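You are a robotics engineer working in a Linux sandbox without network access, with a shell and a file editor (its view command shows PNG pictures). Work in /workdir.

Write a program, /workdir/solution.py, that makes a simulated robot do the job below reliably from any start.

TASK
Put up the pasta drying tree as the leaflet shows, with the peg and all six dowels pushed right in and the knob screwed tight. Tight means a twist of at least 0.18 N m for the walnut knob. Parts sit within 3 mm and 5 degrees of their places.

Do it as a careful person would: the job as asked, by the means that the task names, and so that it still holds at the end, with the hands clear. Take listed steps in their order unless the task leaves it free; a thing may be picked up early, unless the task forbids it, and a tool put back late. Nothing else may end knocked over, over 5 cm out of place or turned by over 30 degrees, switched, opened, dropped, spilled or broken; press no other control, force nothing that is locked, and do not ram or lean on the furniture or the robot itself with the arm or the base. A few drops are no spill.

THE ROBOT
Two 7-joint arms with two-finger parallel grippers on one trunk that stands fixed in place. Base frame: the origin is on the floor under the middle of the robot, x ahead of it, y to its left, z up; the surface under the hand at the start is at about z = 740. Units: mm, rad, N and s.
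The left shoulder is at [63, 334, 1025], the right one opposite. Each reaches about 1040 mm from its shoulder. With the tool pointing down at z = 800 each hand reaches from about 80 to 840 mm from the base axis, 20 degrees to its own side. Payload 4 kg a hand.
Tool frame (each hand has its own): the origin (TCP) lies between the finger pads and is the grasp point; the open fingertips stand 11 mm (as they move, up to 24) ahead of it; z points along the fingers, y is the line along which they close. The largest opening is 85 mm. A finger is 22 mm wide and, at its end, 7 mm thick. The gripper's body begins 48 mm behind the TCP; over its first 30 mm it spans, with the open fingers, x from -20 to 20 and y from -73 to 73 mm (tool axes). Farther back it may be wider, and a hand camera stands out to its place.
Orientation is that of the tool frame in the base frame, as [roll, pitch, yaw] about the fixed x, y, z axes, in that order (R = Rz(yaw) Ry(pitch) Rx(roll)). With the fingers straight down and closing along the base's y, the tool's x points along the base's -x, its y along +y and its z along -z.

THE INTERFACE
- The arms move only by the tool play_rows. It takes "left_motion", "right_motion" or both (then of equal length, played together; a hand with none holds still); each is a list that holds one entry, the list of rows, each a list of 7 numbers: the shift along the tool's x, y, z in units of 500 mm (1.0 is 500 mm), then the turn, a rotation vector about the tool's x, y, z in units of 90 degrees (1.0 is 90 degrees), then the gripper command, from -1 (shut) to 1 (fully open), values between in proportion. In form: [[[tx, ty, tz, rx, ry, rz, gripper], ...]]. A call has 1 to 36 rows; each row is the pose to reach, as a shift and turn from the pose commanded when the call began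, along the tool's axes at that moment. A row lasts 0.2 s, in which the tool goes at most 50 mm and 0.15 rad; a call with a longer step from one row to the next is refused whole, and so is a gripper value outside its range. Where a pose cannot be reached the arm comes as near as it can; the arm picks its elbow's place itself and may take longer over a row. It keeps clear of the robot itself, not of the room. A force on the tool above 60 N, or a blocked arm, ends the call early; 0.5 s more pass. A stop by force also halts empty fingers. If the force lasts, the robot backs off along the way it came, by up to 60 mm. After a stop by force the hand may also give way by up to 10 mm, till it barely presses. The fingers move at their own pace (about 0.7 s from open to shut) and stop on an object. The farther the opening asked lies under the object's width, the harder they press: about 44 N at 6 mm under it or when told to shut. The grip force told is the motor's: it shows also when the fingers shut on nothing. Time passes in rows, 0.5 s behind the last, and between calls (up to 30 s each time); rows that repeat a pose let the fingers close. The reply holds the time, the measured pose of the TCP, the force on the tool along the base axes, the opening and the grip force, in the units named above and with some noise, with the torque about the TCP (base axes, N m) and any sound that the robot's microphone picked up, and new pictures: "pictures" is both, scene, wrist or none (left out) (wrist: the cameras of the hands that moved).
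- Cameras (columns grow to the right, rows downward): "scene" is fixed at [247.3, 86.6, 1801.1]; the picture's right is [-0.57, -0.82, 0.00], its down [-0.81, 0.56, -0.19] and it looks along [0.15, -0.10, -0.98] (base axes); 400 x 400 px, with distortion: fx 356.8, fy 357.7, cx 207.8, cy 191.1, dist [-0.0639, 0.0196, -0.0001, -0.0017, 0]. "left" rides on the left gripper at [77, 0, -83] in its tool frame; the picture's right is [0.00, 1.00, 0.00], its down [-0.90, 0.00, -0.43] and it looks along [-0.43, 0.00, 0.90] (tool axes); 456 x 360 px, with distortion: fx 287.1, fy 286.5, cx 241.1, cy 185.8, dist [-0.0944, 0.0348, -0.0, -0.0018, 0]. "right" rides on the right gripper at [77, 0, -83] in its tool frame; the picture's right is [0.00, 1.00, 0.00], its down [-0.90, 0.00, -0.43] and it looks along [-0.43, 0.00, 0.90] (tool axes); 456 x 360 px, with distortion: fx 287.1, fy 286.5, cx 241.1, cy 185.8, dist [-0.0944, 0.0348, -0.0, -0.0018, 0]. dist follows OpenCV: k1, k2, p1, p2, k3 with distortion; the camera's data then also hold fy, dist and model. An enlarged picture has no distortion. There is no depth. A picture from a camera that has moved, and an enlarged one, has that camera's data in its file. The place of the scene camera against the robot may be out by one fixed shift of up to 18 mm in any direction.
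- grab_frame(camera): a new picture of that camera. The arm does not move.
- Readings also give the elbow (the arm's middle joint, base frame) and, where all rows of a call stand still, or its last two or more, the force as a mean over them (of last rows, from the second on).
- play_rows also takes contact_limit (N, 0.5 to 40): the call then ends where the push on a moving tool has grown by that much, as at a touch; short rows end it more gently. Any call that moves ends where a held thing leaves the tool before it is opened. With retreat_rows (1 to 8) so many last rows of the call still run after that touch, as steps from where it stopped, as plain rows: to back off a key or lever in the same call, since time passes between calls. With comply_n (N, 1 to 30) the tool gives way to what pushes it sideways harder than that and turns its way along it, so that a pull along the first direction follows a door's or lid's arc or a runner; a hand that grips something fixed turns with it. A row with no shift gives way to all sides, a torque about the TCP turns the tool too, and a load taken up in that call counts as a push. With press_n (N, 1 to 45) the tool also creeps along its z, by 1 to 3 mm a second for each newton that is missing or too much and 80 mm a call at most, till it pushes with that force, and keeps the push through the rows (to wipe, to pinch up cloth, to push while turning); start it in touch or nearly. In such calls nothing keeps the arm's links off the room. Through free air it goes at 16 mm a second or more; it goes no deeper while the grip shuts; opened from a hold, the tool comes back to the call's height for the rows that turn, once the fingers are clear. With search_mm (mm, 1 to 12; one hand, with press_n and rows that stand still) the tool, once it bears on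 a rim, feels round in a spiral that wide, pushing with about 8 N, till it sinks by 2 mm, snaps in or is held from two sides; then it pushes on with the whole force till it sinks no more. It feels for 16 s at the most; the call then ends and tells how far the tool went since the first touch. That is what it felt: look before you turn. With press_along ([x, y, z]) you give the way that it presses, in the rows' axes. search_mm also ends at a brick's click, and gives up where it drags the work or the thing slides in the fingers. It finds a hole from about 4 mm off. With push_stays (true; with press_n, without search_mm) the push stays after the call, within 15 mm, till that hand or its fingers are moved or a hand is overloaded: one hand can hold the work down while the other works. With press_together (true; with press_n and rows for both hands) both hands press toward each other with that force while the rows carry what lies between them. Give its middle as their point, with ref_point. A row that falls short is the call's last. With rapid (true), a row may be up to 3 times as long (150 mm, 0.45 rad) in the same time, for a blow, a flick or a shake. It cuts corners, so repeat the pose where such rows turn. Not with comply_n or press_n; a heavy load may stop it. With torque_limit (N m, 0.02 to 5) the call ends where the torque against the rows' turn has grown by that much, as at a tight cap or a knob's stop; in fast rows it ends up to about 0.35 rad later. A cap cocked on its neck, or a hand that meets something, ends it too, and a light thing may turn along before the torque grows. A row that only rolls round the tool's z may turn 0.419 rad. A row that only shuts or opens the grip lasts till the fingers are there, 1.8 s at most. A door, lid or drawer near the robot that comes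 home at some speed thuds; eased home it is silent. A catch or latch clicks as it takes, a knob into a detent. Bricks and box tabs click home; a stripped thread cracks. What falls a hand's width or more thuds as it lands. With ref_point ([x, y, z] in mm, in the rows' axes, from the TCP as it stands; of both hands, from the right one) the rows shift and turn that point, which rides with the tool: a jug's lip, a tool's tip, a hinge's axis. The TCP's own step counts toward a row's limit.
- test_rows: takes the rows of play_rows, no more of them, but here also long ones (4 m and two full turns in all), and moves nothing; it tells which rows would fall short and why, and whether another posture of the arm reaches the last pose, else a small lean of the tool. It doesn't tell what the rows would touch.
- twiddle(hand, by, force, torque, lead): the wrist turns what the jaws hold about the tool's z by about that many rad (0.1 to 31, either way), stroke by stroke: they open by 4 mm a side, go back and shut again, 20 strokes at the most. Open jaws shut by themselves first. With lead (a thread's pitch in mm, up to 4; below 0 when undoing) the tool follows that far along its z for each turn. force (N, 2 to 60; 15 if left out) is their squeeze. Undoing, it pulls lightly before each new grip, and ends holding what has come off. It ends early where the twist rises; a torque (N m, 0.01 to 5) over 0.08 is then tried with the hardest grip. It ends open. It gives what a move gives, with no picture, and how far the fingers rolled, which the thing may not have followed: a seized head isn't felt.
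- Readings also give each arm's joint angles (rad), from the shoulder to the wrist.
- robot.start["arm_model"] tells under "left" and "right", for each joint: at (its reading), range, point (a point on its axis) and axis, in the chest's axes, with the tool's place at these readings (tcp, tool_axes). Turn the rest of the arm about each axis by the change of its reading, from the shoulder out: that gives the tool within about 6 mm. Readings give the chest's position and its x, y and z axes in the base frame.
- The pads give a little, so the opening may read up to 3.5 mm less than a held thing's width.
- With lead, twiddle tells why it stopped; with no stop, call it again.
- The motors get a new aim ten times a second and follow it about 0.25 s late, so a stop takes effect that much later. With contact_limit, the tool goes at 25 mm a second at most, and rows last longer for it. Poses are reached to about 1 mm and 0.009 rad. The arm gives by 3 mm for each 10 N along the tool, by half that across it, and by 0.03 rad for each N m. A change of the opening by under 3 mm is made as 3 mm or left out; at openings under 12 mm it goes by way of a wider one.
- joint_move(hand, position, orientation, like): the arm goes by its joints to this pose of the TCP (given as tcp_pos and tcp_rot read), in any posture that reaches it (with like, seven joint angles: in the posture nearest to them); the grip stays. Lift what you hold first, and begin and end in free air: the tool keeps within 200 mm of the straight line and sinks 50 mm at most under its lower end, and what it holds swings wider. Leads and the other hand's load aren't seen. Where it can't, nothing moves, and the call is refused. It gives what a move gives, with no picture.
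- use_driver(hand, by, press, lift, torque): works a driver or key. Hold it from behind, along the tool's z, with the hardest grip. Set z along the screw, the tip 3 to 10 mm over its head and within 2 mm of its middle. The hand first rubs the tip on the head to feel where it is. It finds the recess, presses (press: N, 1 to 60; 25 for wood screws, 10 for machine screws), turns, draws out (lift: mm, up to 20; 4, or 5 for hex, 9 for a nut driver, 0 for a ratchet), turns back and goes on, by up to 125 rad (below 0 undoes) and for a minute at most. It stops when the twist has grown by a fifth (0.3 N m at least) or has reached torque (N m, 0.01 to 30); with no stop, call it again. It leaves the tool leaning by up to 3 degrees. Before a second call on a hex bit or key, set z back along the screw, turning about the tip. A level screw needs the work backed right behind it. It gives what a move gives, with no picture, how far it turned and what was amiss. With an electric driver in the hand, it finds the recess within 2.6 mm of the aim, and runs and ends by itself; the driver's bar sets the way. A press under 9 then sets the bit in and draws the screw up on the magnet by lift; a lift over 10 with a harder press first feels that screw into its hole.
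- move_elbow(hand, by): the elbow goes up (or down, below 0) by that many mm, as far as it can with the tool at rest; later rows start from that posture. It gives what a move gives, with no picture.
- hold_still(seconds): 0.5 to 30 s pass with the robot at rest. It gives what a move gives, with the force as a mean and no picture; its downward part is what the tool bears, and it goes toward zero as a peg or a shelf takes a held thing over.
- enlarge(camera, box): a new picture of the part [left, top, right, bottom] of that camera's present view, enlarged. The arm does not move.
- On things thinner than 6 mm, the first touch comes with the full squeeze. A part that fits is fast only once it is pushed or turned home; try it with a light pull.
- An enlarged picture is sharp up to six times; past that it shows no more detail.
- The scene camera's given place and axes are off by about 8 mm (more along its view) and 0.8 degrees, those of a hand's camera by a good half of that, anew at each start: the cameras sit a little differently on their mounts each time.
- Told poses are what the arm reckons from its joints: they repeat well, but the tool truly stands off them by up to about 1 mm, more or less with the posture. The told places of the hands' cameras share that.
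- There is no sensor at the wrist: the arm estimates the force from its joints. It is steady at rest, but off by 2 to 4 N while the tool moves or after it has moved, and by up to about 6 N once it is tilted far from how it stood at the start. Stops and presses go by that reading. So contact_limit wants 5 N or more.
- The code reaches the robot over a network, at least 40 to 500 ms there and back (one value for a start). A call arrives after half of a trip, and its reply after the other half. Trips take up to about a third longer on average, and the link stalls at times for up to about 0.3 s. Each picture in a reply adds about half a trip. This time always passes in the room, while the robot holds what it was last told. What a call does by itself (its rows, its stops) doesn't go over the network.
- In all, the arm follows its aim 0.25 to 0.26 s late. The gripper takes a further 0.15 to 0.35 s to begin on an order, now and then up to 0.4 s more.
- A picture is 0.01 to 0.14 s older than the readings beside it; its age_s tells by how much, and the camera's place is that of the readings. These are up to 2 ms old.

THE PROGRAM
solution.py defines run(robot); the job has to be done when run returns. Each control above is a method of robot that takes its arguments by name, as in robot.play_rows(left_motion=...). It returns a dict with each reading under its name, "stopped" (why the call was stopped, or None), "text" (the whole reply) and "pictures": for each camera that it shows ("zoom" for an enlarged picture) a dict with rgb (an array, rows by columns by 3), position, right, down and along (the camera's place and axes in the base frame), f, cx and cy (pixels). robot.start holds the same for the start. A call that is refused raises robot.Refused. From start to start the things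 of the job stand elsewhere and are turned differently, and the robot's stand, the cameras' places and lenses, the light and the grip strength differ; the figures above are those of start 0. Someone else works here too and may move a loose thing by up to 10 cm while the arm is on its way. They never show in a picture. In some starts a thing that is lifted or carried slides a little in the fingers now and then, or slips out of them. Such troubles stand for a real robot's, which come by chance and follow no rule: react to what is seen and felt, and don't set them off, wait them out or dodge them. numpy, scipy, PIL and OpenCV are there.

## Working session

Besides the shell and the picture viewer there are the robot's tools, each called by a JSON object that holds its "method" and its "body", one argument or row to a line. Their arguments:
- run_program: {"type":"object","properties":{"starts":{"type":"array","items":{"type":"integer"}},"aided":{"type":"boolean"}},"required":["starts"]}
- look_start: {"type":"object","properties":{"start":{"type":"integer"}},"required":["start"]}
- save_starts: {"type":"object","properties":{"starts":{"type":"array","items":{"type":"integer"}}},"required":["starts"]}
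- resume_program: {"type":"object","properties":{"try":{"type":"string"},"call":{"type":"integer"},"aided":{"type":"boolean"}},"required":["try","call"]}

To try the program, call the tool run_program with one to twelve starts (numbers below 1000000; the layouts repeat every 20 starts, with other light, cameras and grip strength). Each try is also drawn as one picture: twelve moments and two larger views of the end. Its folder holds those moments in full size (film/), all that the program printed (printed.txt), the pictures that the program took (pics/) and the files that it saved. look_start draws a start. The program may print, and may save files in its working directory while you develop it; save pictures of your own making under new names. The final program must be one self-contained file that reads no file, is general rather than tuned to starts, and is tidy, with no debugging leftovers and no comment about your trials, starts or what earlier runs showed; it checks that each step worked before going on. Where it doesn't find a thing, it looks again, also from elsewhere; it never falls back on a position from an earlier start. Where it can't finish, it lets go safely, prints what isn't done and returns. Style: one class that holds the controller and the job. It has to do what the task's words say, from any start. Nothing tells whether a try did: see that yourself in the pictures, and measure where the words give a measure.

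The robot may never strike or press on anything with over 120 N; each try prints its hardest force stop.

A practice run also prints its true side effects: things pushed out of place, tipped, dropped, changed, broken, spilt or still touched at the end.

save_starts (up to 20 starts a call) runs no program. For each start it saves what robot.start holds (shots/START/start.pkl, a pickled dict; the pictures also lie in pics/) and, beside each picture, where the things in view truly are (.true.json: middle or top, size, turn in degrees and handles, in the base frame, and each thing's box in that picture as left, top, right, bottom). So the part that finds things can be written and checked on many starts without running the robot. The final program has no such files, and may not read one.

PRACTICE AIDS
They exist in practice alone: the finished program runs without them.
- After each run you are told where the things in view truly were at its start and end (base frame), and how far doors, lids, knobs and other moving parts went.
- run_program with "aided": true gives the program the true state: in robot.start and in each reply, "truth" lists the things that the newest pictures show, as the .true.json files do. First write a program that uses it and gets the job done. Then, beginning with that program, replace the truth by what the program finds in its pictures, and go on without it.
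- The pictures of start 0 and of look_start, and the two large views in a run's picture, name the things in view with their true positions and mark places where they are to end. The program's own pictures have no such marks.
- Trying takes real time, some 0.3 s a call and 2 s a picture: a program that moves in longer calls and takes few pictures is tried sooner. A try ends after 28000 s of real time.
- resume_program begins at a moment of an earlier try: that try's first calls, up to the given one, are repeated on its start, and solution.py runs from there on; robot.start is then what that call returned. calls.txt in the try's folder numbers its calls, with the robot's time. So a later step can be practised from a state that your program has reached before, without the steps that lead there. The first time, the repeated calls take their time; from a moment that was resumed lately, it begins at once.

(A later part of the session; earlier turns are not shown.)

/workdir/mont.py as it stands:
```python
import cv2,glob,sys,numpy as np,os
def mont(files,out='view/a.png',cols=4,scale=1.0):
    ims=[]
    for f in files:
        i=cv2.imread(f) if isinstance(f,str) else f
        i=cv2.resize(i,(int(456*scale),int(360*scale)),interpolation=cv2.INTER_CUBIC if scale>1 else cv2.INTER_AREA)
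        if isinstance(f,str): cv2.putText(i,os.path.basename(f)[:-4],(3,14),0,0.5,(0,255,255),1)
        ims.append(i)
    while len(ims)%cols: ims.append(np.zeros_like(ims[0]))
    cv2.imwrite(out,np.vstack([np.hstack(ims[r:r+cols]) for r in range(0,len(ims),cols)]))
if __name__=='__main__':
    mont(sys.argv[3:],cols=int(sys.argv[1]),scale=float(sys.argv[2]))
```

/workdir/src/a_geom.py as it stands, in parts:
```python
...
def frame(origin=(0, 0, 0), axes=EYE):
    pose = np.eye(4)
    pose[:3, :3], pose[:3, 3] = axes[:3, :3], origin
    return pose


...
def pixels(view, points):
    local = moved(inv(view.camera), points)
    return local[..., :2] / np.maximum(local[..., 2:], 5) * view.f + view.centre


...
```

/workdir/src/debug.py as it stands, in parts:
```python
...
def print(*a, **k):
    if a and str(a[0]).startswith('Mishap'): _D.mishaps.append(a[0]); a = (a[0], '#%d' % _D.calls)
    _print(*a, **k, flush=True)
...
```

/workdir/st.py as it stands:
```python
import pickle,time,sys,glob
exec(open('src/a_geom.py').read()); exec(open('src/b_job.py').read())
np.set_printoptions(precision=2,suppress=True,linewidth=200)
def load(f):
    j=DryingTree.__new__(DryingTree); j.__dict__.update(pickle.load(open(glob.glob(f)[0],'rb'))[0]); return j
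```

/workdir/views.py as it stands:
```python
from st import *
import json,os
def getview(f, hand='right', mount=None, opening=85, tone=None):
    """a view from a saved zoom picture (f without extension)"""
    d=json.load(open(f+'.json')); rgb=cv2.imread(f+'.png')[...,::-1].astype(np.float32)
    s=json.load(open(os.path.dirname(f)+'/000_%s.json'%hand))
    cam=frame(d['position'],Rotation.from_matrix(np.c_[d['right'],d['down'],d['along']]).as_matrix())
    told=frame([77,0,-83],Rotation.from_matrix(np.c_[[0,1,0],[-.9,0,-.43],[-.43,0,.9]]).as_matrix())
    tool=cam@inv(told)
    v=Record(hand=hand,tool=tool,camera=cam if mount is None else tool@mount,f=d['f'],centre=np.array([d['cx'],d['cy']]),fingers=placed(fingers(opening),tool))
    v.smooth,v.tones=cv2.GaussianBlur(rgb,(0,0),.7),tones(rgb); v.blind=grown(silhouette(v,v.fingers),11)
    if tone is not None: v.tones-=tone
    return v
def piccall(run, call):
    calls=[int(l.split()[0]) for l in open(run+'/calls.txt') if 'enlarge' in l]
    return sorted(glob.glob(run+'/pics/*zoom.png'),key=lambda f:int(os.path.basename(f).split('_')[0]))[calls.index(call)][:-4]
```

{"method": "run_program", "body": {
  "starts": [54,55,56,57,58,59,60,61,62,63,64,65]
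}}

```text
start 54: the program ran to its end; ended at 1924 s after 829 calls; force stops 0; side effects: none; picture: runs/042_start54/film.png
truly, at the start (base frame, mm): marble foot middle [498.0, 34.0, 773.0], turned -151.0 degrees; beech post middle [481.0, -239.0, 751.0], turned 21.0 degrees; walnut peg middle [285.0, -158.0, 748.0], turned 109.0 degrees; walnut head middle [645.0, -137.0, 753.0], turned 82.0 degrees; beech dowel middle [366.0, 405.0, 761.0], turned 4.0 degrees; beech dowel middle [368.0, 371.0, 761.0], turned 4.0 degrees; beech dowel middle [370.0, 337.0, 761.0], turned 4.0 degrees; beech dowel middle [373.0, 303.0, 761.0], turned 4.0 degrees; beech dowel middle [375.0, 269.0, 761.0], turned 4.0 degrees; beech dowel middle [378.0, 235.0, 761.0], turned 4.0 degrees; walnut knob middle [264.0, -289.0, 754.0], turned 168.0 degrees; dowel rest middle [372.0, 319.0, 750.0], turned -86.0 degrees; leaflet middle [843.0, 11.0, 873.0], turned -105.0 degrees
truly, at the end (base frame, mm): marble foot middle [491.0, 41.0, 773.0], turned -110.0 degrees; beech post middle [491.0, 41.0, 880.0], turned 70.0 degrees; walnut peg middle [498.0, 38.0, 787.0], turned 69.0 degrees; walnut head middle [491.0, 41.0, 969.0], turned -170.0 degrees; beech dowel middle [476.0, 124.0, 970.0], turned 100.0 degrees; beech dowel middle [555.0, 96.0, 970.0], turned 41.0 degrees; beech dowel middle [571.0, 11.0, 970.0], turned -20.0 degrees; beech dowel middle [506.0, -43.0, 969.0], turned -80.0 degrees; beech dowel middle [425.0, -14.0, 969.0], turned -140.0 degrees; beech dowel middle [411.0, 69.0, 969.0], turned 161.0 degrees; walnut knob middle [491.0, 41.0, 996.0], turned 98.0 degrees; dowel rest middle [372.0, 320.0, 750.0], turned -86.0 degrees
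Mishap: the post has left the fingers.
Mishap: the head is not where it was.
The tree is up.

start 55: the program ran to its end; ended at 1452 s after 661 calls; force stops 0; side effects: none; picture: runs/042_start55/film.png
truly, at the start (base frame, mm): marble foot middle [636.0, -106.0, 773.0], turned -80.0 degrees; beech post middle [722.0, -359.0, 751.0], turned -25.0 degrees; walnut peg middle [501.0, -118.0, 748.0], turned -33.0 degrees; walnut head middle [458.0, -427.0, 753.0], turned -136.0 degrees; beech dowel middle [618.0, 258.0, 761.0], turned -16.0 degrees; beech dowel middle [609.0, 225.0, 761.0], turned -16.0 degrees; beech dowel middle [600.0, 192.0, 761.0], turned -16.0 degrees; beech dowel middle [591.0, 159.0, 761.0], turned -16.0 degrees; beech dowel middle [582.0, 126.0, 761.0], turned -16.0 degrees; beech dowel middle [572.0, 94.0, 761.0], turned -16.0 degrees; walnut knob middle [430.0, -244.0, 754.0], turned 71.0 degrees; dowel rest middle [595.0, 175.0, 750.0], turned -106.0 degrees
truly, at the end (base frame, mm): marble foot middle [429.0, -5.0, 773.0], turned -104.0 degrees; beech post middle [429.0, -5.0, 880.0], turned -104.0 degrees; walnut peg middle [436.0, -7.0, 787.0], turned 76.0 degrees; walnut head middle [429.0, -5.0, 969.0], turned -164.0 degrees; beech dowel middle [404.0, 76.0, 970.0], turned -73.0 degrees; beech dowel middle [488.0, 56.0, 970.0], turned -134.0 degrees; beech dowel middle [512.0, -25.0, 970.0], turned 166.0 degrees; beech dowel middle [454.0, -87.0, 970.0], turned 107.0 degrees; beech dowel middle [370.0, -66.0, 969.0], turned 46.0 degrees; beech dowel middle [346.0, 14.0, 969.0], turned -13.0 degrees; walnut knob middle [429.0, -5.0, 996.0], turned -46.0 degrees
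The tree is up.

start 56: the program ran to its end; ended at 1335 s after 546 calls; force stops 0; side effects: none; picture: runs/042_start56/film.png
truly, at the start (base frame, mm): marble foot middle [336.0, 45.0, 773.0], turned -164.0 degrees; beech post middle [567.0, -304.0, 751.0], turned 19.0 degrees; walnut peg middle [309.0, -287.0, 748.0], turned 85.0 degrees; walnut head middle [500.0, -58.0, 753.0], turned -89.0 degrees; beech dowel middle [503.0, 397.0, 761.0], turned -20.0 degrees; beech dowel middle [491.0, 365.0, 761.0], turned -20.0 degrees; beech dowel middle [479.0, 333.0, 761.0], turned -20.0 degrees; beech dowel middle [468.0, 302.0, 761.0], turned -20.0 degrees; beech dowel middle [456.0, 270.0, 761.0], turned -20.0 degrees; beech dowel middle [444.0, 238.0, 761.0], turned -20.0 degrees; walnut knob middle [382.0, -394.0, 754.0], turned -80.0 degrees; dowel rest middle [473.0, 317.0, 750.0], turned -110.0 degrees; leaflet middle [757.0, 14.0, 873.0], turned -90.0 degrees
truly, at the end (base frame, mm): marble foot middle [337.0, 55.0, 773.0], turned -103.0 degrees; beech post middle [337.0, 54.0, 880.0], turned -103.0 degrees; walnut peg middle [344.0, 53.0, 787.0], turned 77.0 degrees; walnut head middle [337.0, 55.0, 969.0], turned -103.0 degrees; beech dowel middle [313.0, 136.0, 970.0], turned -74.0 degrees; beech dowel middle [395.0, 117.0, 970.0], turned 47.0 degrees; beech dowel middle [420.0, 34.0, 970.0], turned -14.0 degrees; beech dowel middle [362.0, -27.0, 969.0], turned -73.0 degrees; beech dowel middle [279.0, -7.0, 968.0], turned -133.0 degrees; beech dowel middle [254.0, 74.0, 969.0], turned 167.0 degrees; walnut knob middle [337.0, 55.0, 996.0], turned 163.0 degrees; dowel rest middle [474.0, 317.0, 750.0], turned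 -110.0 degrees
The tree is up.

start 57: the program ran to its end; ended at 1617 s after 685 calls; force stops 0; side effects: none; picture: runs/042_start57/film.png
truly, at the start (base frame, mm): marble foot middle [620.0, 22.0, 773.0], turned -138.0 degrees; beech post middle [680.0, -226.0, 751.0], turned 7.0 degrees; walnut peg middle [429.0, -160.0, 748.0], turned -147.0 degrees; walnut head middle [565.0, -196.0, 753.0], turned 43.0 degrees; beech dowel middle [507.0, 360.0, 761.0], turned -19.0 degrees; beech dowel middle [496.0, 328.0, 761.0], turned -19.0 degrees; beech dowel middle [485.0, 296.0, 761.0], turned -19.0 degrees; beech dowel middle [473.0, 264.0, 761.0], turned -19.0 degrees; beech dowel middle [462.0, 232.0, 761.0], turned -19.0 degrees; beech dowel middle [451.0, 200.0, 761.0], turned -19.0 degrees; walnut knob middle [432.0, -363.0, 754.0], turned -55.0 degrees; dowel rest middle [479.0, 280.0, 750.0], turned -109.0 degrees
truly, at the end (base frame, mm): marble foot middle [518.0, -17.0, 773.0], turned -103.0 degrees; beech post middle [518.0, -17.0, 880.0], turned -103.0 degrees; walnut peg middle [525.0, -19.0, 787.0], turned 77.0 degrees; walnut head middle [519.0, -17.0, 969.0], turned -104.0 degrees; beech dowel middle [495.0, 65.0, 970.0], turned -74.0 degrees; beech dowel middle [577.0, 44.0, 970.0], turned 46.0 degrees; beech dowel middle [601.0, -37.0, 969.0], turned -14.0 degrees; beech dowel middle [542.0, -99.0, 969.0], turned -74.0 degrees; beech dowel middle [460.0, -79.0, 969.0], turned -133.0 degrees; beech dowel middle [436.0, 4.0, 969.0], turned 166.0 degrees; walnut knob middle [518.0, -17.0, 996.0], turned 35.0 degrees
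Mishap: the post has left the fingers.
The tree is up.

start 58: the program ran to its end; ended at 1418 s after 605 calls; force stops 0; side effects: none; picture: runs/042_start58/film.png
truly, at the start (base frame, mm): marble foot middle [496.0, 124.0, 773.0], turned -132.0 degrees; beech post middle [553.0, -134.0, 751.0], turned -8.0 degrees; walnut peg middle [297.0, -21.0, 748.0], turned 87.0 degrees; walnut head middle [378.0, -257.0, 753.0], turned 73.0 degrees; beech dowel middle [436.0, 463.0, 761.0], turned 29.0 degrees; beech dowel middle [452.0, 433.0, 761.0], turned 29.0 degrees; beech dowel middle [468.0, 403.0, 761.0], turned 29.0 degrees; beech dowel middle [485.0, 373.0, 761.0], turned 29.0 degrees; beech dowel middle [501.0, 343.0, 761.0], turned 29.0 degrees; beech dowel middle [517.0, 314.0, 761.0], turned 29.0 degrees; walnut knob middle [352.0, -111.0, 754.0], turned 105.0 degrees; dowel rest middle [477.0, 388.0, 750.0], turned -61.0 degrees
truly, at the end (base frame, mm): marble foot middle [456.0, 60.0, 773.0], turned -104.0 degrees; beech post middle [456.0, 59.0, 880.0], turned -104.0 degrees; walnut peg middle [463.0, 58.0, 787.0], turned 76.0 degrees; walnut head middle [456.0, 60.0, 969.0], turned 76.0 degrees; beech dowel middle [431.0, 141.0, 969.0], turned 108.0 degrees; beech dowel middle [514.0, 121.0, 970.0], turned 47.0 degrees; beech dowel middle [538.0, 39.0, 970.0], turned -14.0 degrees; beech dowel middle [479.0, -22.0, 970.0], turned -74.0 degrees; beech dowel middle [396.0, -1.0, 969.0], turned 46.0 degrees; beech dowel middle [373.0, 79.0, 969.0], turned -13.0 degrees; walnut knob middle [456.0, 59.0, 996.0], turned 147.0 degrees; dowel rest middle [476.0, 390.0, 750.0], turned -61.0 degrees
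The tree is up.

start 59: the program ran to its end; ended at 1406 s after 626 calls; force stops 0; side effects: none; picture: runs/042_start59/film.png
truly, at the start (base frame, mm): marble foot middle [499.0, -37.0, 773.0], turned -100.0 degrees; beech post middle [515.0, -388.0, 751.0], turned -19.0 degrees; walnut peg middle [430.0, -237.0, 748.0], turned -98.0 degrees; walnut head middle [337.0, -162.0, 753.0], turned -154.0 degrees; beech dowel middle [470.0, 347.0, 761.0], turned 4.0 degrees; beech dowel middle [472.0, 313.0, 761.0], turned 4.0 degrees; beech dowel middle [475.0, 279.0, 761.0], turned 4.0 degrees; beech dowel middle [477.0, 245.0, 761.0], turned 4.0 degrees; beech dowel middle [479.0, 211.0, 761.0], turned 4.0 degrees; beech dowel middle [482.0, 177.0, 761.0], turned 4.0 degrees; walnut knob middle [636.0, -332.0, 754.0], turned 57.0 degrees; dowel rest middle [476.0, 262.0, 750.0], turned -86.0 degrees; leaflet middle [745.0, 64.0, 873.0], turned -86.0 degrees
truly, at the end (base frame, mm): marble foot middle [499.0, -27.0, 773.0], turned -105.0 degrees; beech post middle [499.0, -27.0, 880.0], turned -105.0 degrees; walnut peg middle [506.0, -29.0, 787.0], turned 76.0 degrees; walnut head middle [499.0, -27.0, 969.0], turned -45.0 degrees; beech dowel middle [476.0, 55.0, 971.0], turned 106.0 degrees; beech dowel middle [560.0, 33.0, 970.0], turned 45.0 degrees; beech dowel middle [582.0, -48.0, 968.0], turned -14.0 degrees; beech dowel middle [522.0, -109.0, 968.0], turned -74.0 degrees; beech dowel middle [439.0, -87.0, 969.0], turned -135.0 degrees; beech dowel middle [417.0, -5.0, 969.0], turned -15.0 degrees; walnut knob middle [499.0, -27.0, 996.0], turned 172.0 degrees
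The tree is up.

start 60: the program ran to its end; ended at 1656 s after 650 calls; force stops 0; side effects: none; picture: runs/042_start60/film.png
truly, at the start (base frame, mm): marble foot middle [521.0, -22.0, 773.0], turned -9.0 degrees; beech post middle [633.0, -284.0, 751.0], turned 9.0 degrees; walnut peg middle [473.0, -151.0, 748.0], turned -90.0 degrees; walnut head middle [390.0, -310.0, 753.0], turned 130.0 degrees; beech dowel middle [351.0, 300.0, 761.0], turned 5.0 degrees; beech dowel middle [354.0, 266.0, 761.0], turned 5.0 degrees; beech dowel middle [357.0, 233.0, 761.0], turned 5.0 degrees; beech dowel middle [360.0, 199.0, 761.0], turned 5.0 degrees; beech dowel middle [363.0, 165.0, 761.0], turned 5.0 degrees; beech dowel middle [365.0, 131.0, 761.0], turned 5.0 degrees; walnut knob middle [381.0, -102.0, 754.0], turned -141.0 degrees; dowel rest middle [358.0, 215.0, 750.0], turned -85.0 degrees
truly, at the end (base frame, mm): marble foot middle [514.0, -15.0, 773.0], turned 77.0 degrees; beech post middle [514.0, -15.0, 880.0], turned -103.0 degrees; walnut peg middle [521.0, -17.0, 787.0], turned 77.0 degrees; walnut head middle [514.0, -16.0, 969.0], turned -44.0 degrees; beech dowel middle [490.0, 66.0, 969.0], turned 106.0 degrees; beech dowel middle [572.0, 46.0, 970.0], turned 46.0 degrees; beech dowel middle [597.0, -36.0, 969.0], turned -14.0 degrees; beech dowel middle [539.0, -97.0, 970.0], turned -72.0 degrees; beech dowel middle [456.0, -78.0, 969.0], turned -133.0 degrees; beech dowel middle [431.0, 3.0, 969.0], turned 167.0 degrees; walnut knob middle [514.0, -15.0, 996.0], turned -75.0 degrees; dowel rest middle [358.0, 218.0, 750.0], turned -85.0 degrees
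Mishap: the head is not where it was.
The tree is up.

start 61: the program ran to its end; ended at 1576 s after 645 calls; force stops 0; side effects: none; picture: runs/042_start61/film.png
truly, at the start (base frame, mm): marble foot middle [450.0, 19.0, 773.0], turned -92.0 degrees; beech post middle [615.0, -192.0, 751.0], turned 8.0 degrees; walnut peg middle [291.0, -19.0, 748.0], turned 21.0 degrees; walnut head middle [340.0, -276.0, 753.0], turned 167.0 degrees; beech dowel middle [587.0, 406.0, 761.0], turned -38.0 degrees; beech dowel middle [567.0, 379.0, 761.0], turned -38.0 degrees; beech dowel middle [546.0, 352.0, 761.0], turned -38.0 degrees; beech dowel middle [525.0, 325.0, 761.0], turned -38.0 degrees; beech dowel middle [504.0, 299.0, 761.0], turned -38.0 degrees; beech dowel middle [483.0, 272.0, 761.0], turned -38.0 degrees; walnut knob middle [470.0, -128.0, 754.0], turned -101.0 degrees; dowel rest middle [535.0, 338.0, 750.0], turned -128.0 degrees
truly, at the end (base frame, mm): marble foot middle [450.0, 29.0, 773.0], turned -104.0 degrees; beech post middle [451.0, 29.0, 880.0], turned -104.0 degrees; walnut peg middle [458.0, 27.0, 787.0], turned 77.0 degrees; walnut head middle [450.0, 29.0, 969.0], turned -164.0 degrees; beech dowel middle [427.0, 111.0, 969.0], turned -74.0 degrees; beech dowel middle [509.0, 90.0, 970.0], turned -134.0 degrees; beech dowel middle [533.0, 8.0, 970.0], turned 165.0 degrees; beech dowel middle [475.0, -52.0, 969.0], turned 107.0 degrees; beech dowel middle [392.0, -33.0, 969.0], turned 46.0 degrees; beech dowel middle [368.0, 49.0, 969.0], turned 166.0 degrees; walnut knob middle [451.0, 29.0, 996.0], turned 57.0 degrees
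Mishap: the post is not to be seen in the fingers.
The tree is up.

start 62: the program ran to its end; ended at 1651 s after 710 calls; force stops 0; side effects: none; picture: runs/042_start62/film.png
truly, at the start (base frame, mm): marble foot middle [380.0, -53.0, 773.0], turned -166.0 degrees; beech post middle [417.0, -358.0, 751.0], turned 22.0 degrees; walnut peg middle [447.0, -201.0, 748.0], turned 34.0 degrees; walnut head middle [614.0, -59.0, 753.0], turned -110.0 degrees; beech dowel middle [567.0, 282.0, 761.0], turned -25.0 degrees; beech dowel middle [552.0, 251.0, 761.0], turned -25.0 degrees; beech dowel middle [538.0, 221.0, 761.0], turned -25.0 degrees; beech dowel middle [523.0, 190.0, 761.0], turned -25.0 degrees; beech dowel middle [508.0, 159.0, 761.0], turned -25.0 degrees; beech dowel middle [494.0, 129.0, 761.0], turned -25.0 degrees; walnut knob middle [547.0, -317.0, 754.0], turned 54.0 degrees; dowel rest middle [530.0, 205.0, 750.0], turned -115.0 degrees; leaflet middle [821.0, -126.0, 873.0], turned -79.0 degrees
truly, at the end (base frame, mm): marble foot middle [386.0, -46.0, 773.0], turned -104.0 degrees; beech post middle [386.0, -47.0, 880.0], turned -104.0 degrees; walnut peg middle [393.0, -48.0, 787.0], turned 76.0 degrees; walnut head middle [386.0, -46.0, 969.0], turned -44.0 degrees; beech dowel middle [362.0, 35.0, 970.0], turned -74.0 degrees; beech dowel middle [444.0, 17.0, 968.0], turned -132.0 degrees; beech dowel middle [469.0, -67.0, 970.0], turned 166.0 degrees; beech dowel middle [411.0, -128.0, 968.0], turned 107.0 degrees; beech dowel middle [326.0, -107.0, 969.0], turned 45.0 degrees; beech dowel middle [303.0, -26.0, 969.0], turned -14.0 degrees; walnut knob middle [386.0, -47.0, 996.0], turned -73.0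 degrees
Mishap: the post is not to be seen in the fingers.
The tree is up.

start 63: the program ran to its end; ended at 1619 s after 686 calls; force stops 0; side effects: none; picture: runs/042_start63/film.png
truly, at the start (base frame, mm): marble foot middle [429.0, 50.0, 773.0], turned 89.0 degrees; beech post middle [698.0, -193.0, 751.0], turned -1.0 degrees; walnut peg middle [420.0, -281.0, 748.0], turned 51.0 degrees; walnut head middle [577.0, -56.0, 753.0], turned 122.0 degrees; beech dowel middle [502.0, 346.0, 761.0], turned 7.0 degrees; beech dowel middle [506.0, 313.0, 761.0], turned 7.0 degrees; beech dowel middle [510.0, 279.0, 761.0], turned 7.0 degrees; beech dowel middle [514.0, 245.0, 761.0], turned 7.0 degrees; beech dowel middle [518.0, 211.0, 761.0], turned 7.0 degrees; beech dowel middle [522.0, 178.0, 761.0], turned 7.0 degrees; walnut knob middle [496.0, -163.0, 754.0], turned -93.0 degrees; dowel rest middle [512.0, 262.0, 750.0], turned -83.0 degrees; leaflet middle [875.0, 55.0, 873.0], turned -104.0 degrees
truly, at the end (base frame, mm): marble foot middle [428.0, -20.0, 773.0], turned 76.0 degrees; beech post middle [428.0, -20.0, 880.0], turned -104.0 degrees; walnut peg middle [435.0, -22.0, 787.0], turned 76.0 degrees; walnut head middle [428.0, -20.0, 969.0], turned -104.0 degrees; beech dowel middle [404.0, 61.0, 970.0], turned 107.0 degrees; beech dowel middle [487.0, 41.0, 970.0], turned 45.0 degrees; beech dowel middle [510.0, -41.0, 969.0], turned -14.0 degrees; beech dowel middle [451.0, -102.0, 969.0], turned 106.0 degrees; beech dowel middle [369.0, -82.0, 969.0], turned 47.0 degrees; beech dowel middle [345.0, 1.0, 968.0], turned -14.0 degrees; walnut knob middle [428.0, -20.0, 996.0], turned -45.0 degrees
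Mishap: the foot is not where it was seen.
The tree is up.

start 64: the program ran to its end; ended at 1284 s after 507 calls; force stops 0; side effects: none; picture: runs/042_start64/film.png
truly, at the start (base frame, mm): marble foot middle [549.0, 26.0, 773.0], turned 160.0 degrees; beech post middle [524.0, -268.0, 751.0], turned -12.0 degrees; walnut peg middle [337.0, -82.0, 748.0], turned 43.0 degrees; walnut head middle [331.0, 50.0, 753.0], turned -43.0 degrees; beech dowel middle [486.0, 436.0, 761.0], turned 18.0 degrees; beech dowel middle [497.0, 404.0, 761.0], turned 18.0 degrees; beech dowel middle [508.0, 371.0, 761.0], turned 18.0 degrees; beech dowel middle [518.0, 339.0, 761.0], turned 18.0 degrees; beech dowel middle [529.0, 307.0, 761.0], turned 18.0 degrees; beech dowel middle [540.0, 275.0, 761.0], turned 18.0 degrees; walnut knob middle [651.0, -123.0, 754.0], turned 111.0 degrees; dowel rest middle [513.0, 355.0, 750.0], turned -72.0 degrees; leaflet middle [841.0, 88.0, 873.0], turned -101.0 degrees
truly, at the end (base frame, mm): marble foot middle [518.0, 12.0, 773.0], turned -103.0 degrees; beech post middle [518.0, 12.0, 880.0], turned -103.0 degrees; walnut peg middle [527.0, 10.0, 787.0], turned 77.0 degrees; walnut head middle [519.0, 12.0, 969.0], turned -44.0 degrees; beech dowel middle [495.0, 93.0, 970.0], turned 106.0 degrees; beech dowel middle [578.0, 73.0, 970.0], turned 46.0 degrees; beech dowel middle [601.0, -9.0, 969.0], turned -14.0 degrees; beech dowel middle [542.0, -70.0, 969.0], turned 106.0 degrees; beech dowel middle [459.0, -49.0, 969.0], turned 46.0 degrees; beech dowel middle [436.0, 32.0, 969.0], turned -14.0 degrees; walnut knob middle [519.0, 12.0, 996.0], turned 7.0 degrees; dowel rest middle [513.0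, 356.0, 750.0], turned -72.0 degrees
The tree is up.

start 65: the program ran to its end; ended at 1376 s after 579 calls; force stops 0; side effects: none; picture: runs/042_start65/film.png
truly, at the start (base frame, mm): marble foot middle [517.0, -3.0, 773.0], turned 126.0 degrees; beech post middle [507.0, -325.0, 751.0], turned 3.0 degrees; walnut peg middle [406.0, -285.0, 748.0], turned 40.0 degrees; walnut head middle [343.0, 76.0, 753.0], turned -75.0 degrees; beech dowel middle [405.0, 332.0, 761.0], turned -13.0 degrees; beech dowel middle [398.0, 299.0, 761.0], turned -13.0 degrees; beech dowel middle [390.0, 266.0, 761.0], turned -13.0 degrees; beech dowel middle [382.0, 232.0, 761.0], turned -13.0 degrees; beech dowel middle [374.0, 199.0, 761.0], turned -13.0 degrees; beech dowel middle [366.0, 166.0, 761.0], turned -13.0 degrees; walnut knob middle [666.0, -338.0, 754.0], turned -67.0 degrees; dowel rest middle [386.0, 248.0, 750.0], turned -103.0 degrees; leaflet middle [847.0, -114.0, 873.0], turned -81.0 degrees
truly, at the end (base frame, mm): marble foot middle [518.0, -17.0, 773.0], turned -103.0 degrees; beech post middle [518.0, -17.0, 880.0], turned -103.0 degrees; walnut peg middle [525.0, -19.0, 787.0], turned 77.0 degrees; walnut head middle [519.0, -17.0, 969.0], turned 77.0 degrees; beech dowel middle [495.0, 64.0, 970.0], turned 106.0 degrees; beech dowel middle [577.0, 44.0, 970.0], turned 46.0 degrees; beech dowel middle [601.0, -38.0, 970.0], turned -14.0 degrees; beech dowel middle [543.0, -99.0, 969.0], turned -74.0 degrees; beech dowel middle [460.0, -79.0, 969.0], turned -134.0 degrees; beech dowel middle [436.0, 2.0, 968.0], turned 167.0 degrees; walnut knob middle [518.0, -17.0, 996.0], turned -95.0 degrees; dowel rest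 middle [386.0, 249.0, 750.0], turned -103.0 degrees
Mishap: the foot is not where it was seen.
The tree is up.
```

```bash
cd /workdir; ls runs/042_start64 runs/042_start64/film | head -40; cat runs/042_start64/printed.txt; ls runs/042_start64/pics | wc -l; grep -n "twiddle" runs/042_start64/calls.txt | head; sed -n 88,135p runs/042_start64/calls.txt | tr '\n' ';'; cat v1.py
```

```text
runs/042_start64:
calls.txt
film
film.png
pics
printed.txt
solution.py

runs/042_start64/film:
00_0s.png
01_60s.png
02_88s.png
03_134s.png
04_176s.png
05_269s.png
06_341s.png
07_520s.png
08_715s.png
09_979s.png
10_1144s.png
11_1284s.png
The tree is up.
146
187:187 520.1 s twiddle
188:188 582.7 s twiddle
189:189 643.5 s twiddle
190:190 660.0 s twiddle
88 275.2 s joint_move;89 276.4 s joint_move;90 277.5 s play_rows;91 278.7 s hold_still;92 279.0 s enlarge;93 280.4 s play_rows;94 284.9 s play_rows;95 287.2 s play_rows;96 288.4 s hold_still;97 288.6 s enlarge;98 290.9 s play_rows;99 292.2 s play_rows;100 293.6 s play_rows;101 295.9 s joint_move;102 299.0 s joint_move;103 300.2 s hold_still;104 300.4 s enlarge;105 302.2 s play_rows;106 305.1 s play_rows;107 306.4 s hold_still;108 306.6 s enlarge;109 308.5 s play_rows;110 309.8 s play_rows;111 312.3 s joint_move;112 313.4 s joint_move;113 315.2 s play_rows;114 320.5 s joint_move;115 322.2 s joint_move;116 323.4 s hold_still;117 323.6 s enlarge;118 324.9 s play_rows;119 327.2 s play_rows;120 328.9 s play_rows;121 330.1 s play_rows;122 331.3 s hold_still;123 331.5 s enlarge;124 336.3 s play_rows;125 340.6 s play_rows;126 342.9 s play_rows;127 344.1 s hold_still;128 344.4 s enlarge;129 348.9 s play_rows;130 350.4 s play_rows;131 351.7 s play_rows;132 353.2 s play_rows;133 354.5 s play_rows;134 356.2 s joint_move;135 361.6 s joint_move;from views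 import *
print(' '.join(piccall('runs/'+sys.argv[1],int(c))+'.png' for c in sys.argv[2:]))
```

```bash
cd /workdir && sed -n 135,186p runs/042_start64/calls.txt | tr '\n' ';'; echo; cat views.py; grep enlarge runs/042_start64/calls.txt | awk '{print $1}' | tr '\n' ' '; for r in runs/040_start*; do echo $r $(grep -A8 "> peg_depth" $r/log.txt | grep "depth peg" | tr '\n' ' '); done
```

```text
135 361.6 s joint_move;136 364.1 s joint_move;137 376.0 s joint_move;138 377.8 s joint_move;139 379.0 s hold_still;140 379.2 s enlarge;141 381.9 s play_rows;142 389.0 s joint_move;143 390.2 s hold_still;144 390.4 s enlarge;145 393.6 s play_rows;146 396.3 s play_rows;147 397.6 s hold_still;148 397.8 s enlarge;149 399.3 s play_rows;150 401.5 s play_rows;151 402.8 s play_rows;152 404.2 s joint_move;153 407.2 s joint_move;154 408.6 s joint_move;155 409.7 s play_rows;156 410.9 s hold_still;157 411.1 s enlarge;158 412.9 s play_rows;159 417.0 s play_rows;160 419.3 s play_rows;161 420.5 s hold_still;162 420.7 s enlarge;163 423.3 s play_rows;164 424.6 s play_rows;165 426.8 s play_rows;166 428.3 s joint_move;167 434.8 s joint_move;168 436.1 s joint_move;169 437.3 s hold_still;170 437.5 s enlarge;171 439.3 s play_rows;172 442.2 s play_rows;173 443.4 s hold_still;174 443.6 s enlarge;175 444.9 s play_rows;176 446.6 s play_rows;177 448.0 s play_rows;178 454.3 s joint_move;179 460.5 s joint_move;180 461.8 s joint_move;181 462.9 s play_rows;182 464.1 s hold_still;183 464.3 s enlarge;184 465.8 s play_rows;185 468.8 s play_rows;186 471.1 s play_rows;
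from st import *
import json,os
def getview(f, hand='right', mount=None, opening=85, tone=None):
    """a view from a saved zoom picture (f without extension)"""
    d=json.load(open(f+'.json')); rgb=cv2.imread(f+'.png')[...,::-1].astype(np.float32)
    s=json.load(open(os.path.dirname(f)+'/000_%s.json'%hand))
    cam=frame(d['position'],Rotation.from_matrix(np.c_[d['right'],d['down'],d['along']]).as_matrix())
    told=frame([77,0,-83],Rotation.from_matrix(np.c_[[0,1,0],[-.9,0,-.43],[-.43,0,.9]]).as_matrix())
    tool=cam@inv(told)
    v=Record(hand=hand,tool=tool,camera=cam if mount is None else tool@mount,f=d['f'],centre=np.array([d['cx'],d['cy']]),fingers=placed(fingers(opening),tool))
    v.smooth,v.tones=cv2.GaussianBlur(rgb,(0,0),.7),tones(rgb); v.blind=grown(silhouette(v,v.fingers),11)
    if tone is not None: v.tones-=tone
    return v
def piccall(run, call):
    calls=[int(l.split()[0]) for l in open(run+'/calls.txt') if 'enlarge' in l]
    return sorted(glob.glob(run+'/pics/*zoom.png'),key=lambda f:int(os.path.basename(f).split('_')[0]))[calls.index(call)][:-4]
11 14 19 22 26 29 33 37 41 45 56 59 63 67 71 74 79 83 92 97 104 108 117 123 128 140 144 148 157 162 170 174 183 194 198 209 219 223 233 245 253 264 271 275 287 298 306 317 324 328 338 350 358 369 376 380 387 400 408 419 426 430 437 451 459 470 477 481 488 499 runs/040_start33 depth peg 39.7
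runs/040_start35 depth peg 39.5
runs/040_start44 depth peg 39.7
runs/040_start45 depth peg 39.5
runs/040_start46 depth peg 39.1
runs/040_start47 depth peg 39.7
runs/040_start48 depth peg 39.4
runs/040_start49 depth peg 39.6
runs/040_start50 depth peg 39.2
runs/040_start51 depth peg 39.3
runs/040_start52 depth peg 39.4
runs/040_start53 depth peg 39.5
```

```bash
cd /workdir && python3 mont.py 3 1 $(python3 v1.py 042_start64 123 128 140 157 162 209)
```

```text
(no output)
```

View /workdir/view/a.png

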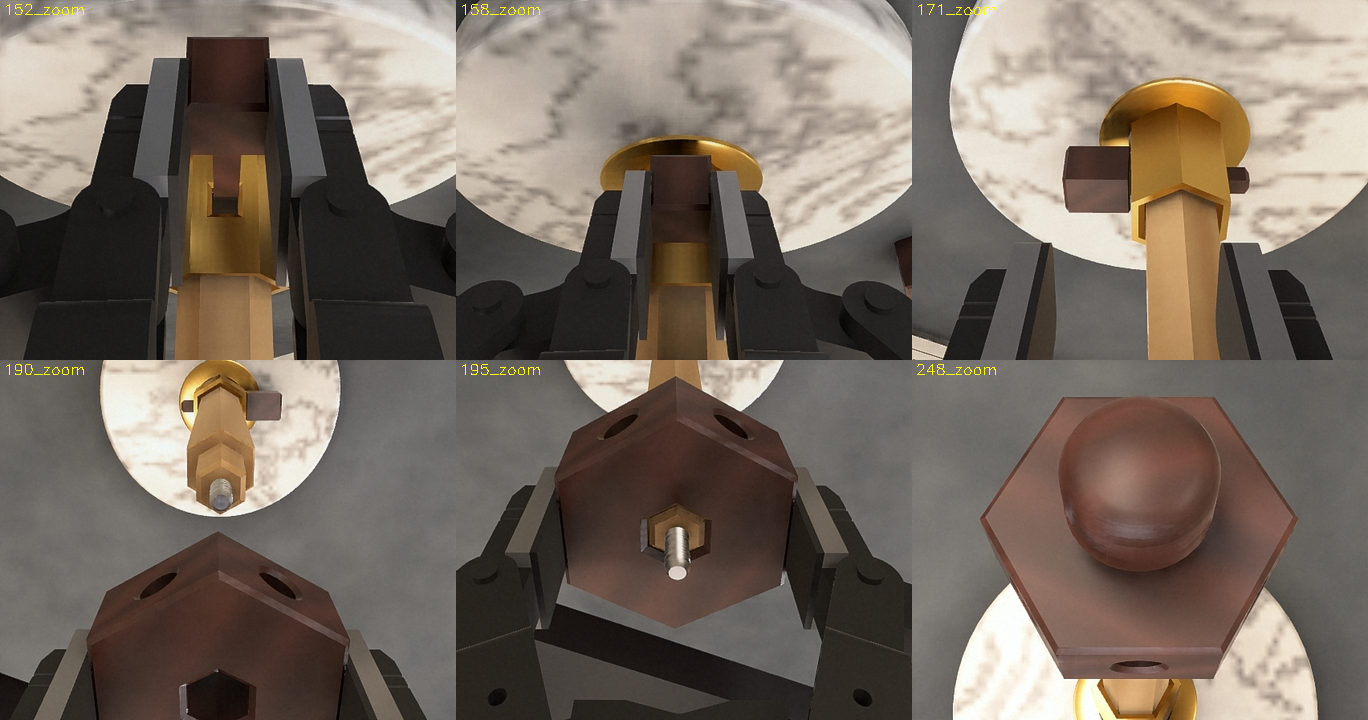

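```bash
cd /workdir && python3 - <<'EOF'
from views import *
out=[]
for c in (253,306,358,408,459,499):
    f=piccall('runs/042_start64',c); d=json.load(open(f+'.json')); im=cv2.imread(f+'.png')
    cam=frame(d['position'],Rotation.from_matrix(np.c_[d['right'],d['down'],d['along']]).as_matrix())
    v=Record(camera=cam,f=d['f'],centre=np.array([d['cx'],d['cy']])); u=pixels(v,[518,8,787]).astype(int)
    crop=cv2.getRectSubPix(im,(100,100),tuple(map(float,u))); out.append(cv2.putText(cv2.resize(crop,None,fx=4,fy=4,interpolation=cv2.INTER_CUBIC),str(c),(5,20),0,.7,(0,255,255),2))
cv2.imwrite('view/a.png',np.vstack([np.hstack(out[:3]),np.hstack(out[3:])]))
EOF
```

```text
(no output)
```

View /workdir/view/a.png

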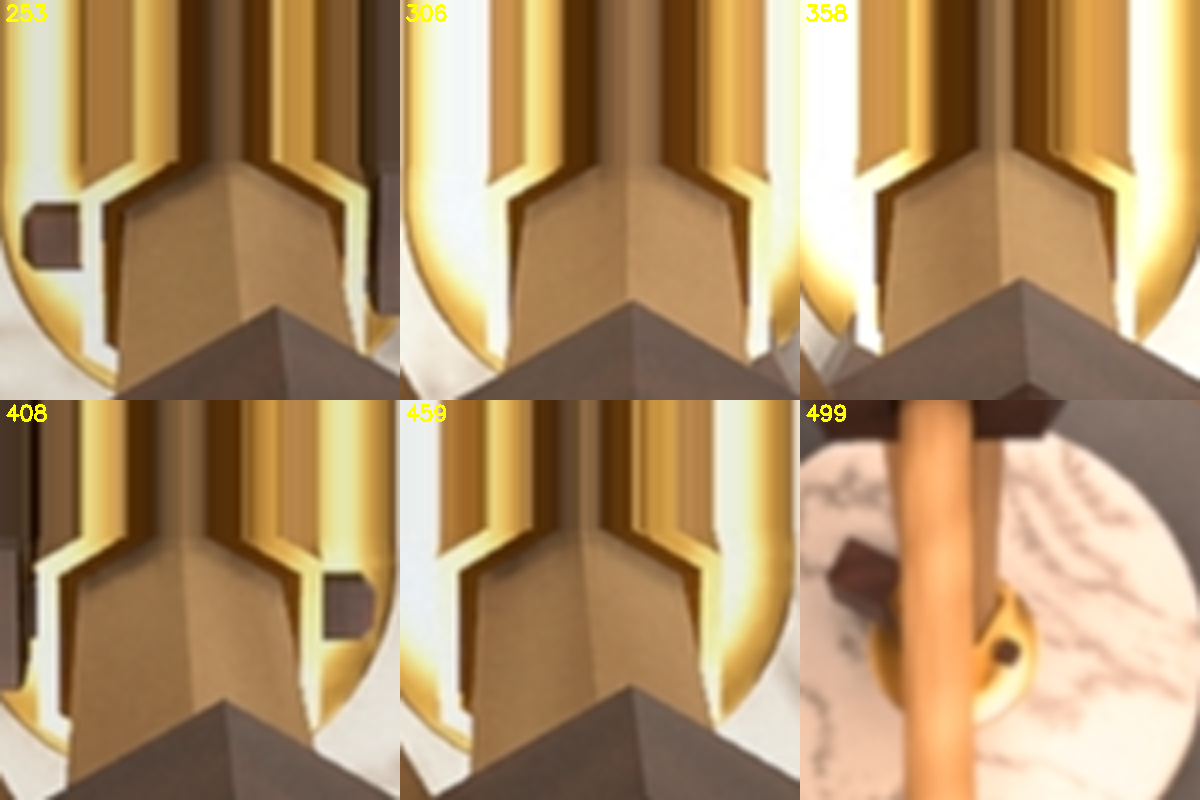

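```bash
cd /workdir && for r in 039_start33 039_start41 039_start42 039_start32 039_start34; do n=$(grep -m1 "> push_in(.., (6, 12, 18), 38.5)" runs/$r/log.txt | grep -o "[0-9]*$"); echo $r $(sed -n $((n-5)),$((n))p runs/$r/calls.txt | tr '\n' ';'); done; for s in 61 62 54 57; do echo $s; sed -n 60,112p runs/042_start$s/calls.txt | awk '{printf "%s:%s:%s ",$1,$2,substr($4,1,4)}'; echo; done
```

```text
039_start33 156 450.6 s hold_still;157 450.8 s enlarge;158 452.1 s play_rows;159 453.6 s play_rows;160 454.9 s play_rows;161 467.9 s joint_move;
039_start41 129 376.1 s hold_still;130 376.2 s enlarge;131 377.9 s play_rows;132 379.1 s play_rows;133 390.4 s joint_move;134 391.4 s joint_move;
039_start42 60 179.3 s hold_still;61 179.5 s enlarge;62 181.3 s play_rows;63 182.6 s play_rows;64 194.9 s joint_move;65 196.3 s joint_move;
039_start32 76 220.2 s enlarge;77 221.9 s play_rows;78 223.8 s play_rows;79 225.4 s play_rows;80 236.4 s joint_move;81 238.1 s joint_move;
039_start34 64 219.3 s hold_still;65 219.5 s enlarge;66 221.5 s play_rows;67 222.9 s play_rows;68 234.6 s joint_move;69 235.8 s joint_move;
61
60:176.8:hold 61:176.8:enla 62:188.3:join 63:192.1:join 64:193.2:hold 65:193.2:enla 66:206.7:join 67:211.5:join 68:212.5:hold 69:212.6:enla 70:215.8:play 71:226.4:join 72:227.4:hold 73:227.4:enla 74:234.5:join 75:235.6:hold 76:235.6:enla 77:241.6:join 78:242.8:play 79:248.2:join 80:249.2:hold 81:249.3:enla 82:254.4:play 83:257.0:play 84:258.0:hold 85:258.1:enla 86:259.7:play 87:260.9:play 88:266.6:join 89:272.2:join 90:273.2:join 91:274.2:play 92:275.2:hold 93:275.3:enla 94:284.2:join 95:289.5:join 96:290.4:join 97:291.4:play 98:296.4:play 99:297.7:play 100:298.8:play 101:302.2:play 102:307.5:join 103:308.5:play 104:312.7:join 105:313.8:hold 106:313.8:enla 107:320.9:join 108:321.9:hold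 109:322.0:enla 110:328.0:join 111:329.7:play 112:336.3:join 
62
60:169.7:hold 61:169.8:enla 62:170.9:play 63:172.5:play 64:173.7:play 65:179.9:join 66:186.1:join 67:187.4:join 68:188.4:play 69:189.5:hold 70:189.6:enla 71:199.3:join 72:205.1:join 73:206.1:join 74:207.1:play 75:212.1:play 76:213.9:play 77:215.1:play 78:218.5:play 79:222.9:join 80:223.9:play 81:228.2:join 82:229.2:hold 83:229.3:enla 84:236.5:join 85:237.6:hold 86:237.7:enla 87:243.7:join 88:245.3:play 89:251.9:join 90:253.0:hold 91:253.1:enla 92:254.3:play 93:264.9:join 94:265.9:play 95:266.9:hold 96:267.0:enla 97:268.7:play 98:269.8:hold 99:269.8:enla 100:271.3:play 101:272.4:hold 102:272.4:enla 103:300.0:join 104:301.0:hold 105:301.1:enla 106:307.8:join 107:314.6:join 108:315.7:hold 109:315.8:enla 110:320.3:join 111:321.4:hold 112:321.4:enla 
54
60:210.0:join 61:211.9:play 62:216.9:join 63:217.9:hold 64:218.0:enla 65:223.0:play 66:225.5:play 67:226.6:hold 68:226.7:enla 69:228.3:play 70:229.5:play 71:232.6:join 72:234.7:hold 73:237.8:play 74:242.6:join 75:243.6:play 76:247.8:join 77:248.9:hold 78:248.9:enla 79:256.0:join 80:257.1:hold 81:257.1:enla 82:263.1:join 83:265.2:play 84:271.9:join 85:272.9:hold 86:273.0:enla 87:274.1:play 88:283.6:join 89:284.6:play 90:285.6:hold 91:285.6:enla 92:287.2:play 93:288.3:hold 94:288.3:enla 95:289.7:play 96:290.8:hold 97:290.8:enla 98:317.6:join 99:318.7:hold 100:318.7:enla 101:325.3:join 102:332.6:join 103:333.7:hold 104:333.7:enla 105:338.3:join 106:339.4:hold 107:339.4:enla 108:347.5:join 109:351.6:join 110:352.6:hold 111:352.7:enla 112:364.3:join 
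57
60:158.7:hold 61:158.8:enla 62:170.8:join 63:175.7:join 64:176.7:hold 65:176.8:enla 66:180.2:play 67:190.5:join 68:191.6:hold 69:191.7:enla 70:198.9:join 71:200.0:hold 72:200.1:enla 73:206.1:join 74:207.4:play 75:212.9:join 76:214.0:hold 77:214.1:enla 78:219.5:play 79:222.3:play 80:223.4:hold 81:223.5:enla 82:224.7:play 83:226.3:play 84:227.5:play 85:229.6:hold 86:230.9:play 87:232.3:play 88:235.5:play 89:241.2:join 90:242.2:play 91:246.5:join 92:247.6:hold 93:247.7:enla 94:254.8:join 95:255.9:hold 96:256.0:enla 97:262.0:join 98:264.0:play 99:270.6:join 100:271.7:hold 101:271.8:enla 102:274.1:join 103:275.2:hold 104:275.3:enla 105:276.4:play 106:278.7:join 107:279.7:play 108:280.7:hold 109:280.8:enla 110:282.5:play 111:283.6:hold 112:283.6:enla 
```

```bash
cd /workdir && python3 - <<'EOF'
from views import *
for s in (54,60):
    run=f'runs/042_start{s}'; calls=[int(l.split()[0]) for l in open(run+'/calls.txt') if 'enlarge' in l]
    tw=[int(l.split()[0]) for l in open(run+'/calls.txt') if 'twiddle' in l]
    wide=[c for c in calls if json.load(open(piccall(run,c)+'.json'))['f']<300]
    print(s,'twiddle',tw,'wide',wide)
    for w in wide:
        if w>tw[0]-60: print('   before',w,[c for c in calls if c<w][-6:]); break
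EOF
```

```text
54 twiddle [349, 350, 351, 352] wide [11, 14, 19, 22, 56, 59, 78, 81, 86, 100, 134, 137, 212, 220, 234, 248, 383, 424, 454, 501, 531, 585, 626, 657, 700, 730, 767, 777, 780, 787, 790, 800, 822]
   before 383 [337, 345, 356, 360, 371, 379]
60 twiddle [197, 198, 199, 200] wide [8, 11, 16, 19, 42, 68, 71, 80, 149, 232, 272, 282, 285, 292, 306, 327, 351, 381, 425, 455, 499, 529, 577, 624]
   before 149 [106, 118, 124, 129, 141, 145]
```

```bash
cd /workdir && sed -n 228,274p runs/042_start60/calls.txt | awk '{printf "%s:%s:%s ",$1,$2,substr($4,1,4)}'; echo; sed -n 728,770p runs/042_start54/calls.txt | awk '{printf "%s:%s:%s ",$1,$2,substr($4,1,4)}'; echo; python3 - <<'EOF'
from views import *
import subprocess
fs=[]
for s,w in ((60,272),(54,767)):
    run=f'runs/042_start{s}'; calls=[int(l.split()[0]) for l in open(run+'/calls.txt') if 'enlarge' in l]
    cs=[c for c in calls if c<=w][-4:]; print(cs); fs+=[piccall(run,c)+'.png' for c in cs]
subprocess.run(['python3','mont.py','4','0.8']+fs)
EOF
```

```text
228:756.8:enla 229:758.8:play 230:762.0:play 231:763.3:hold 232:763.6:enla 233:765.7:play 234:767.2:play 235:770.2:join 236:773.1:join 237:774.5:join 238:775.8:play 239:777.2:hold 240:777.5:enla 241:779.0:play 242:782.2:play 243:784.3:play 244:786.3:play 245:788.3:play 246:790.4:play 247:792.4:play 248:794.4:play 249:796.5:play 250:798.1:play 251:799.5:play 252:800.9:hold 253:801.3:enla 254:803.5:play 255:804.8:hold 256:805.2:enla 257:807.1:play 258:808.5:hold 259:808.9:enla 260:810.8:play 261:813.0:join 262:814.4:join 263:817.8:play 264:819.9:play 265:821.9:play 266:824.0:play 267:826.1:play 268:827.3:play 269:829.1:play 270:831.3:join 271:832.7:hold 272:833.0:enla 273:835.4:play 274:839.8:play 
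728:1718.3:play 729:1719.4:hold 730:1719.4:enla 731:1721.0:play 732:1722.2:play 733:1725.1:join 734:1727.9:join 735:1728.8:play 736:1729.9:hold 737:1729.9:enla 738:1731.1:play 739:1733.5:play 740:1735.3:play 741:1737.0:play 742:1738.8:play 743:1740.5:play 744:1742.3:play 745:1743.7:play 746:1744.8:play 747:1745.8:hold 748:1745.9:enla 749:1747.8:play 750:1748.8:hold 751:1748.9:enla 752:1750.4:play 753:1751.5:hold 754:1751.5:enla 755:1753.2:play 756:1754.9:join 757:1756.0:join 758:1759.4:play 759:1761.1:play 760:1762.8:play 761:1764.7:play 762:1766.5:play 763:1767.4:play 764:1769.0:play 765:1770.7:join 766:1771.8:hold 767:1771.8:enla 768:1773.7:play 769:1777.6:play 770:1779.2:play 
[253, 256, 259, 272]
[748, 751, 754, 767]
```

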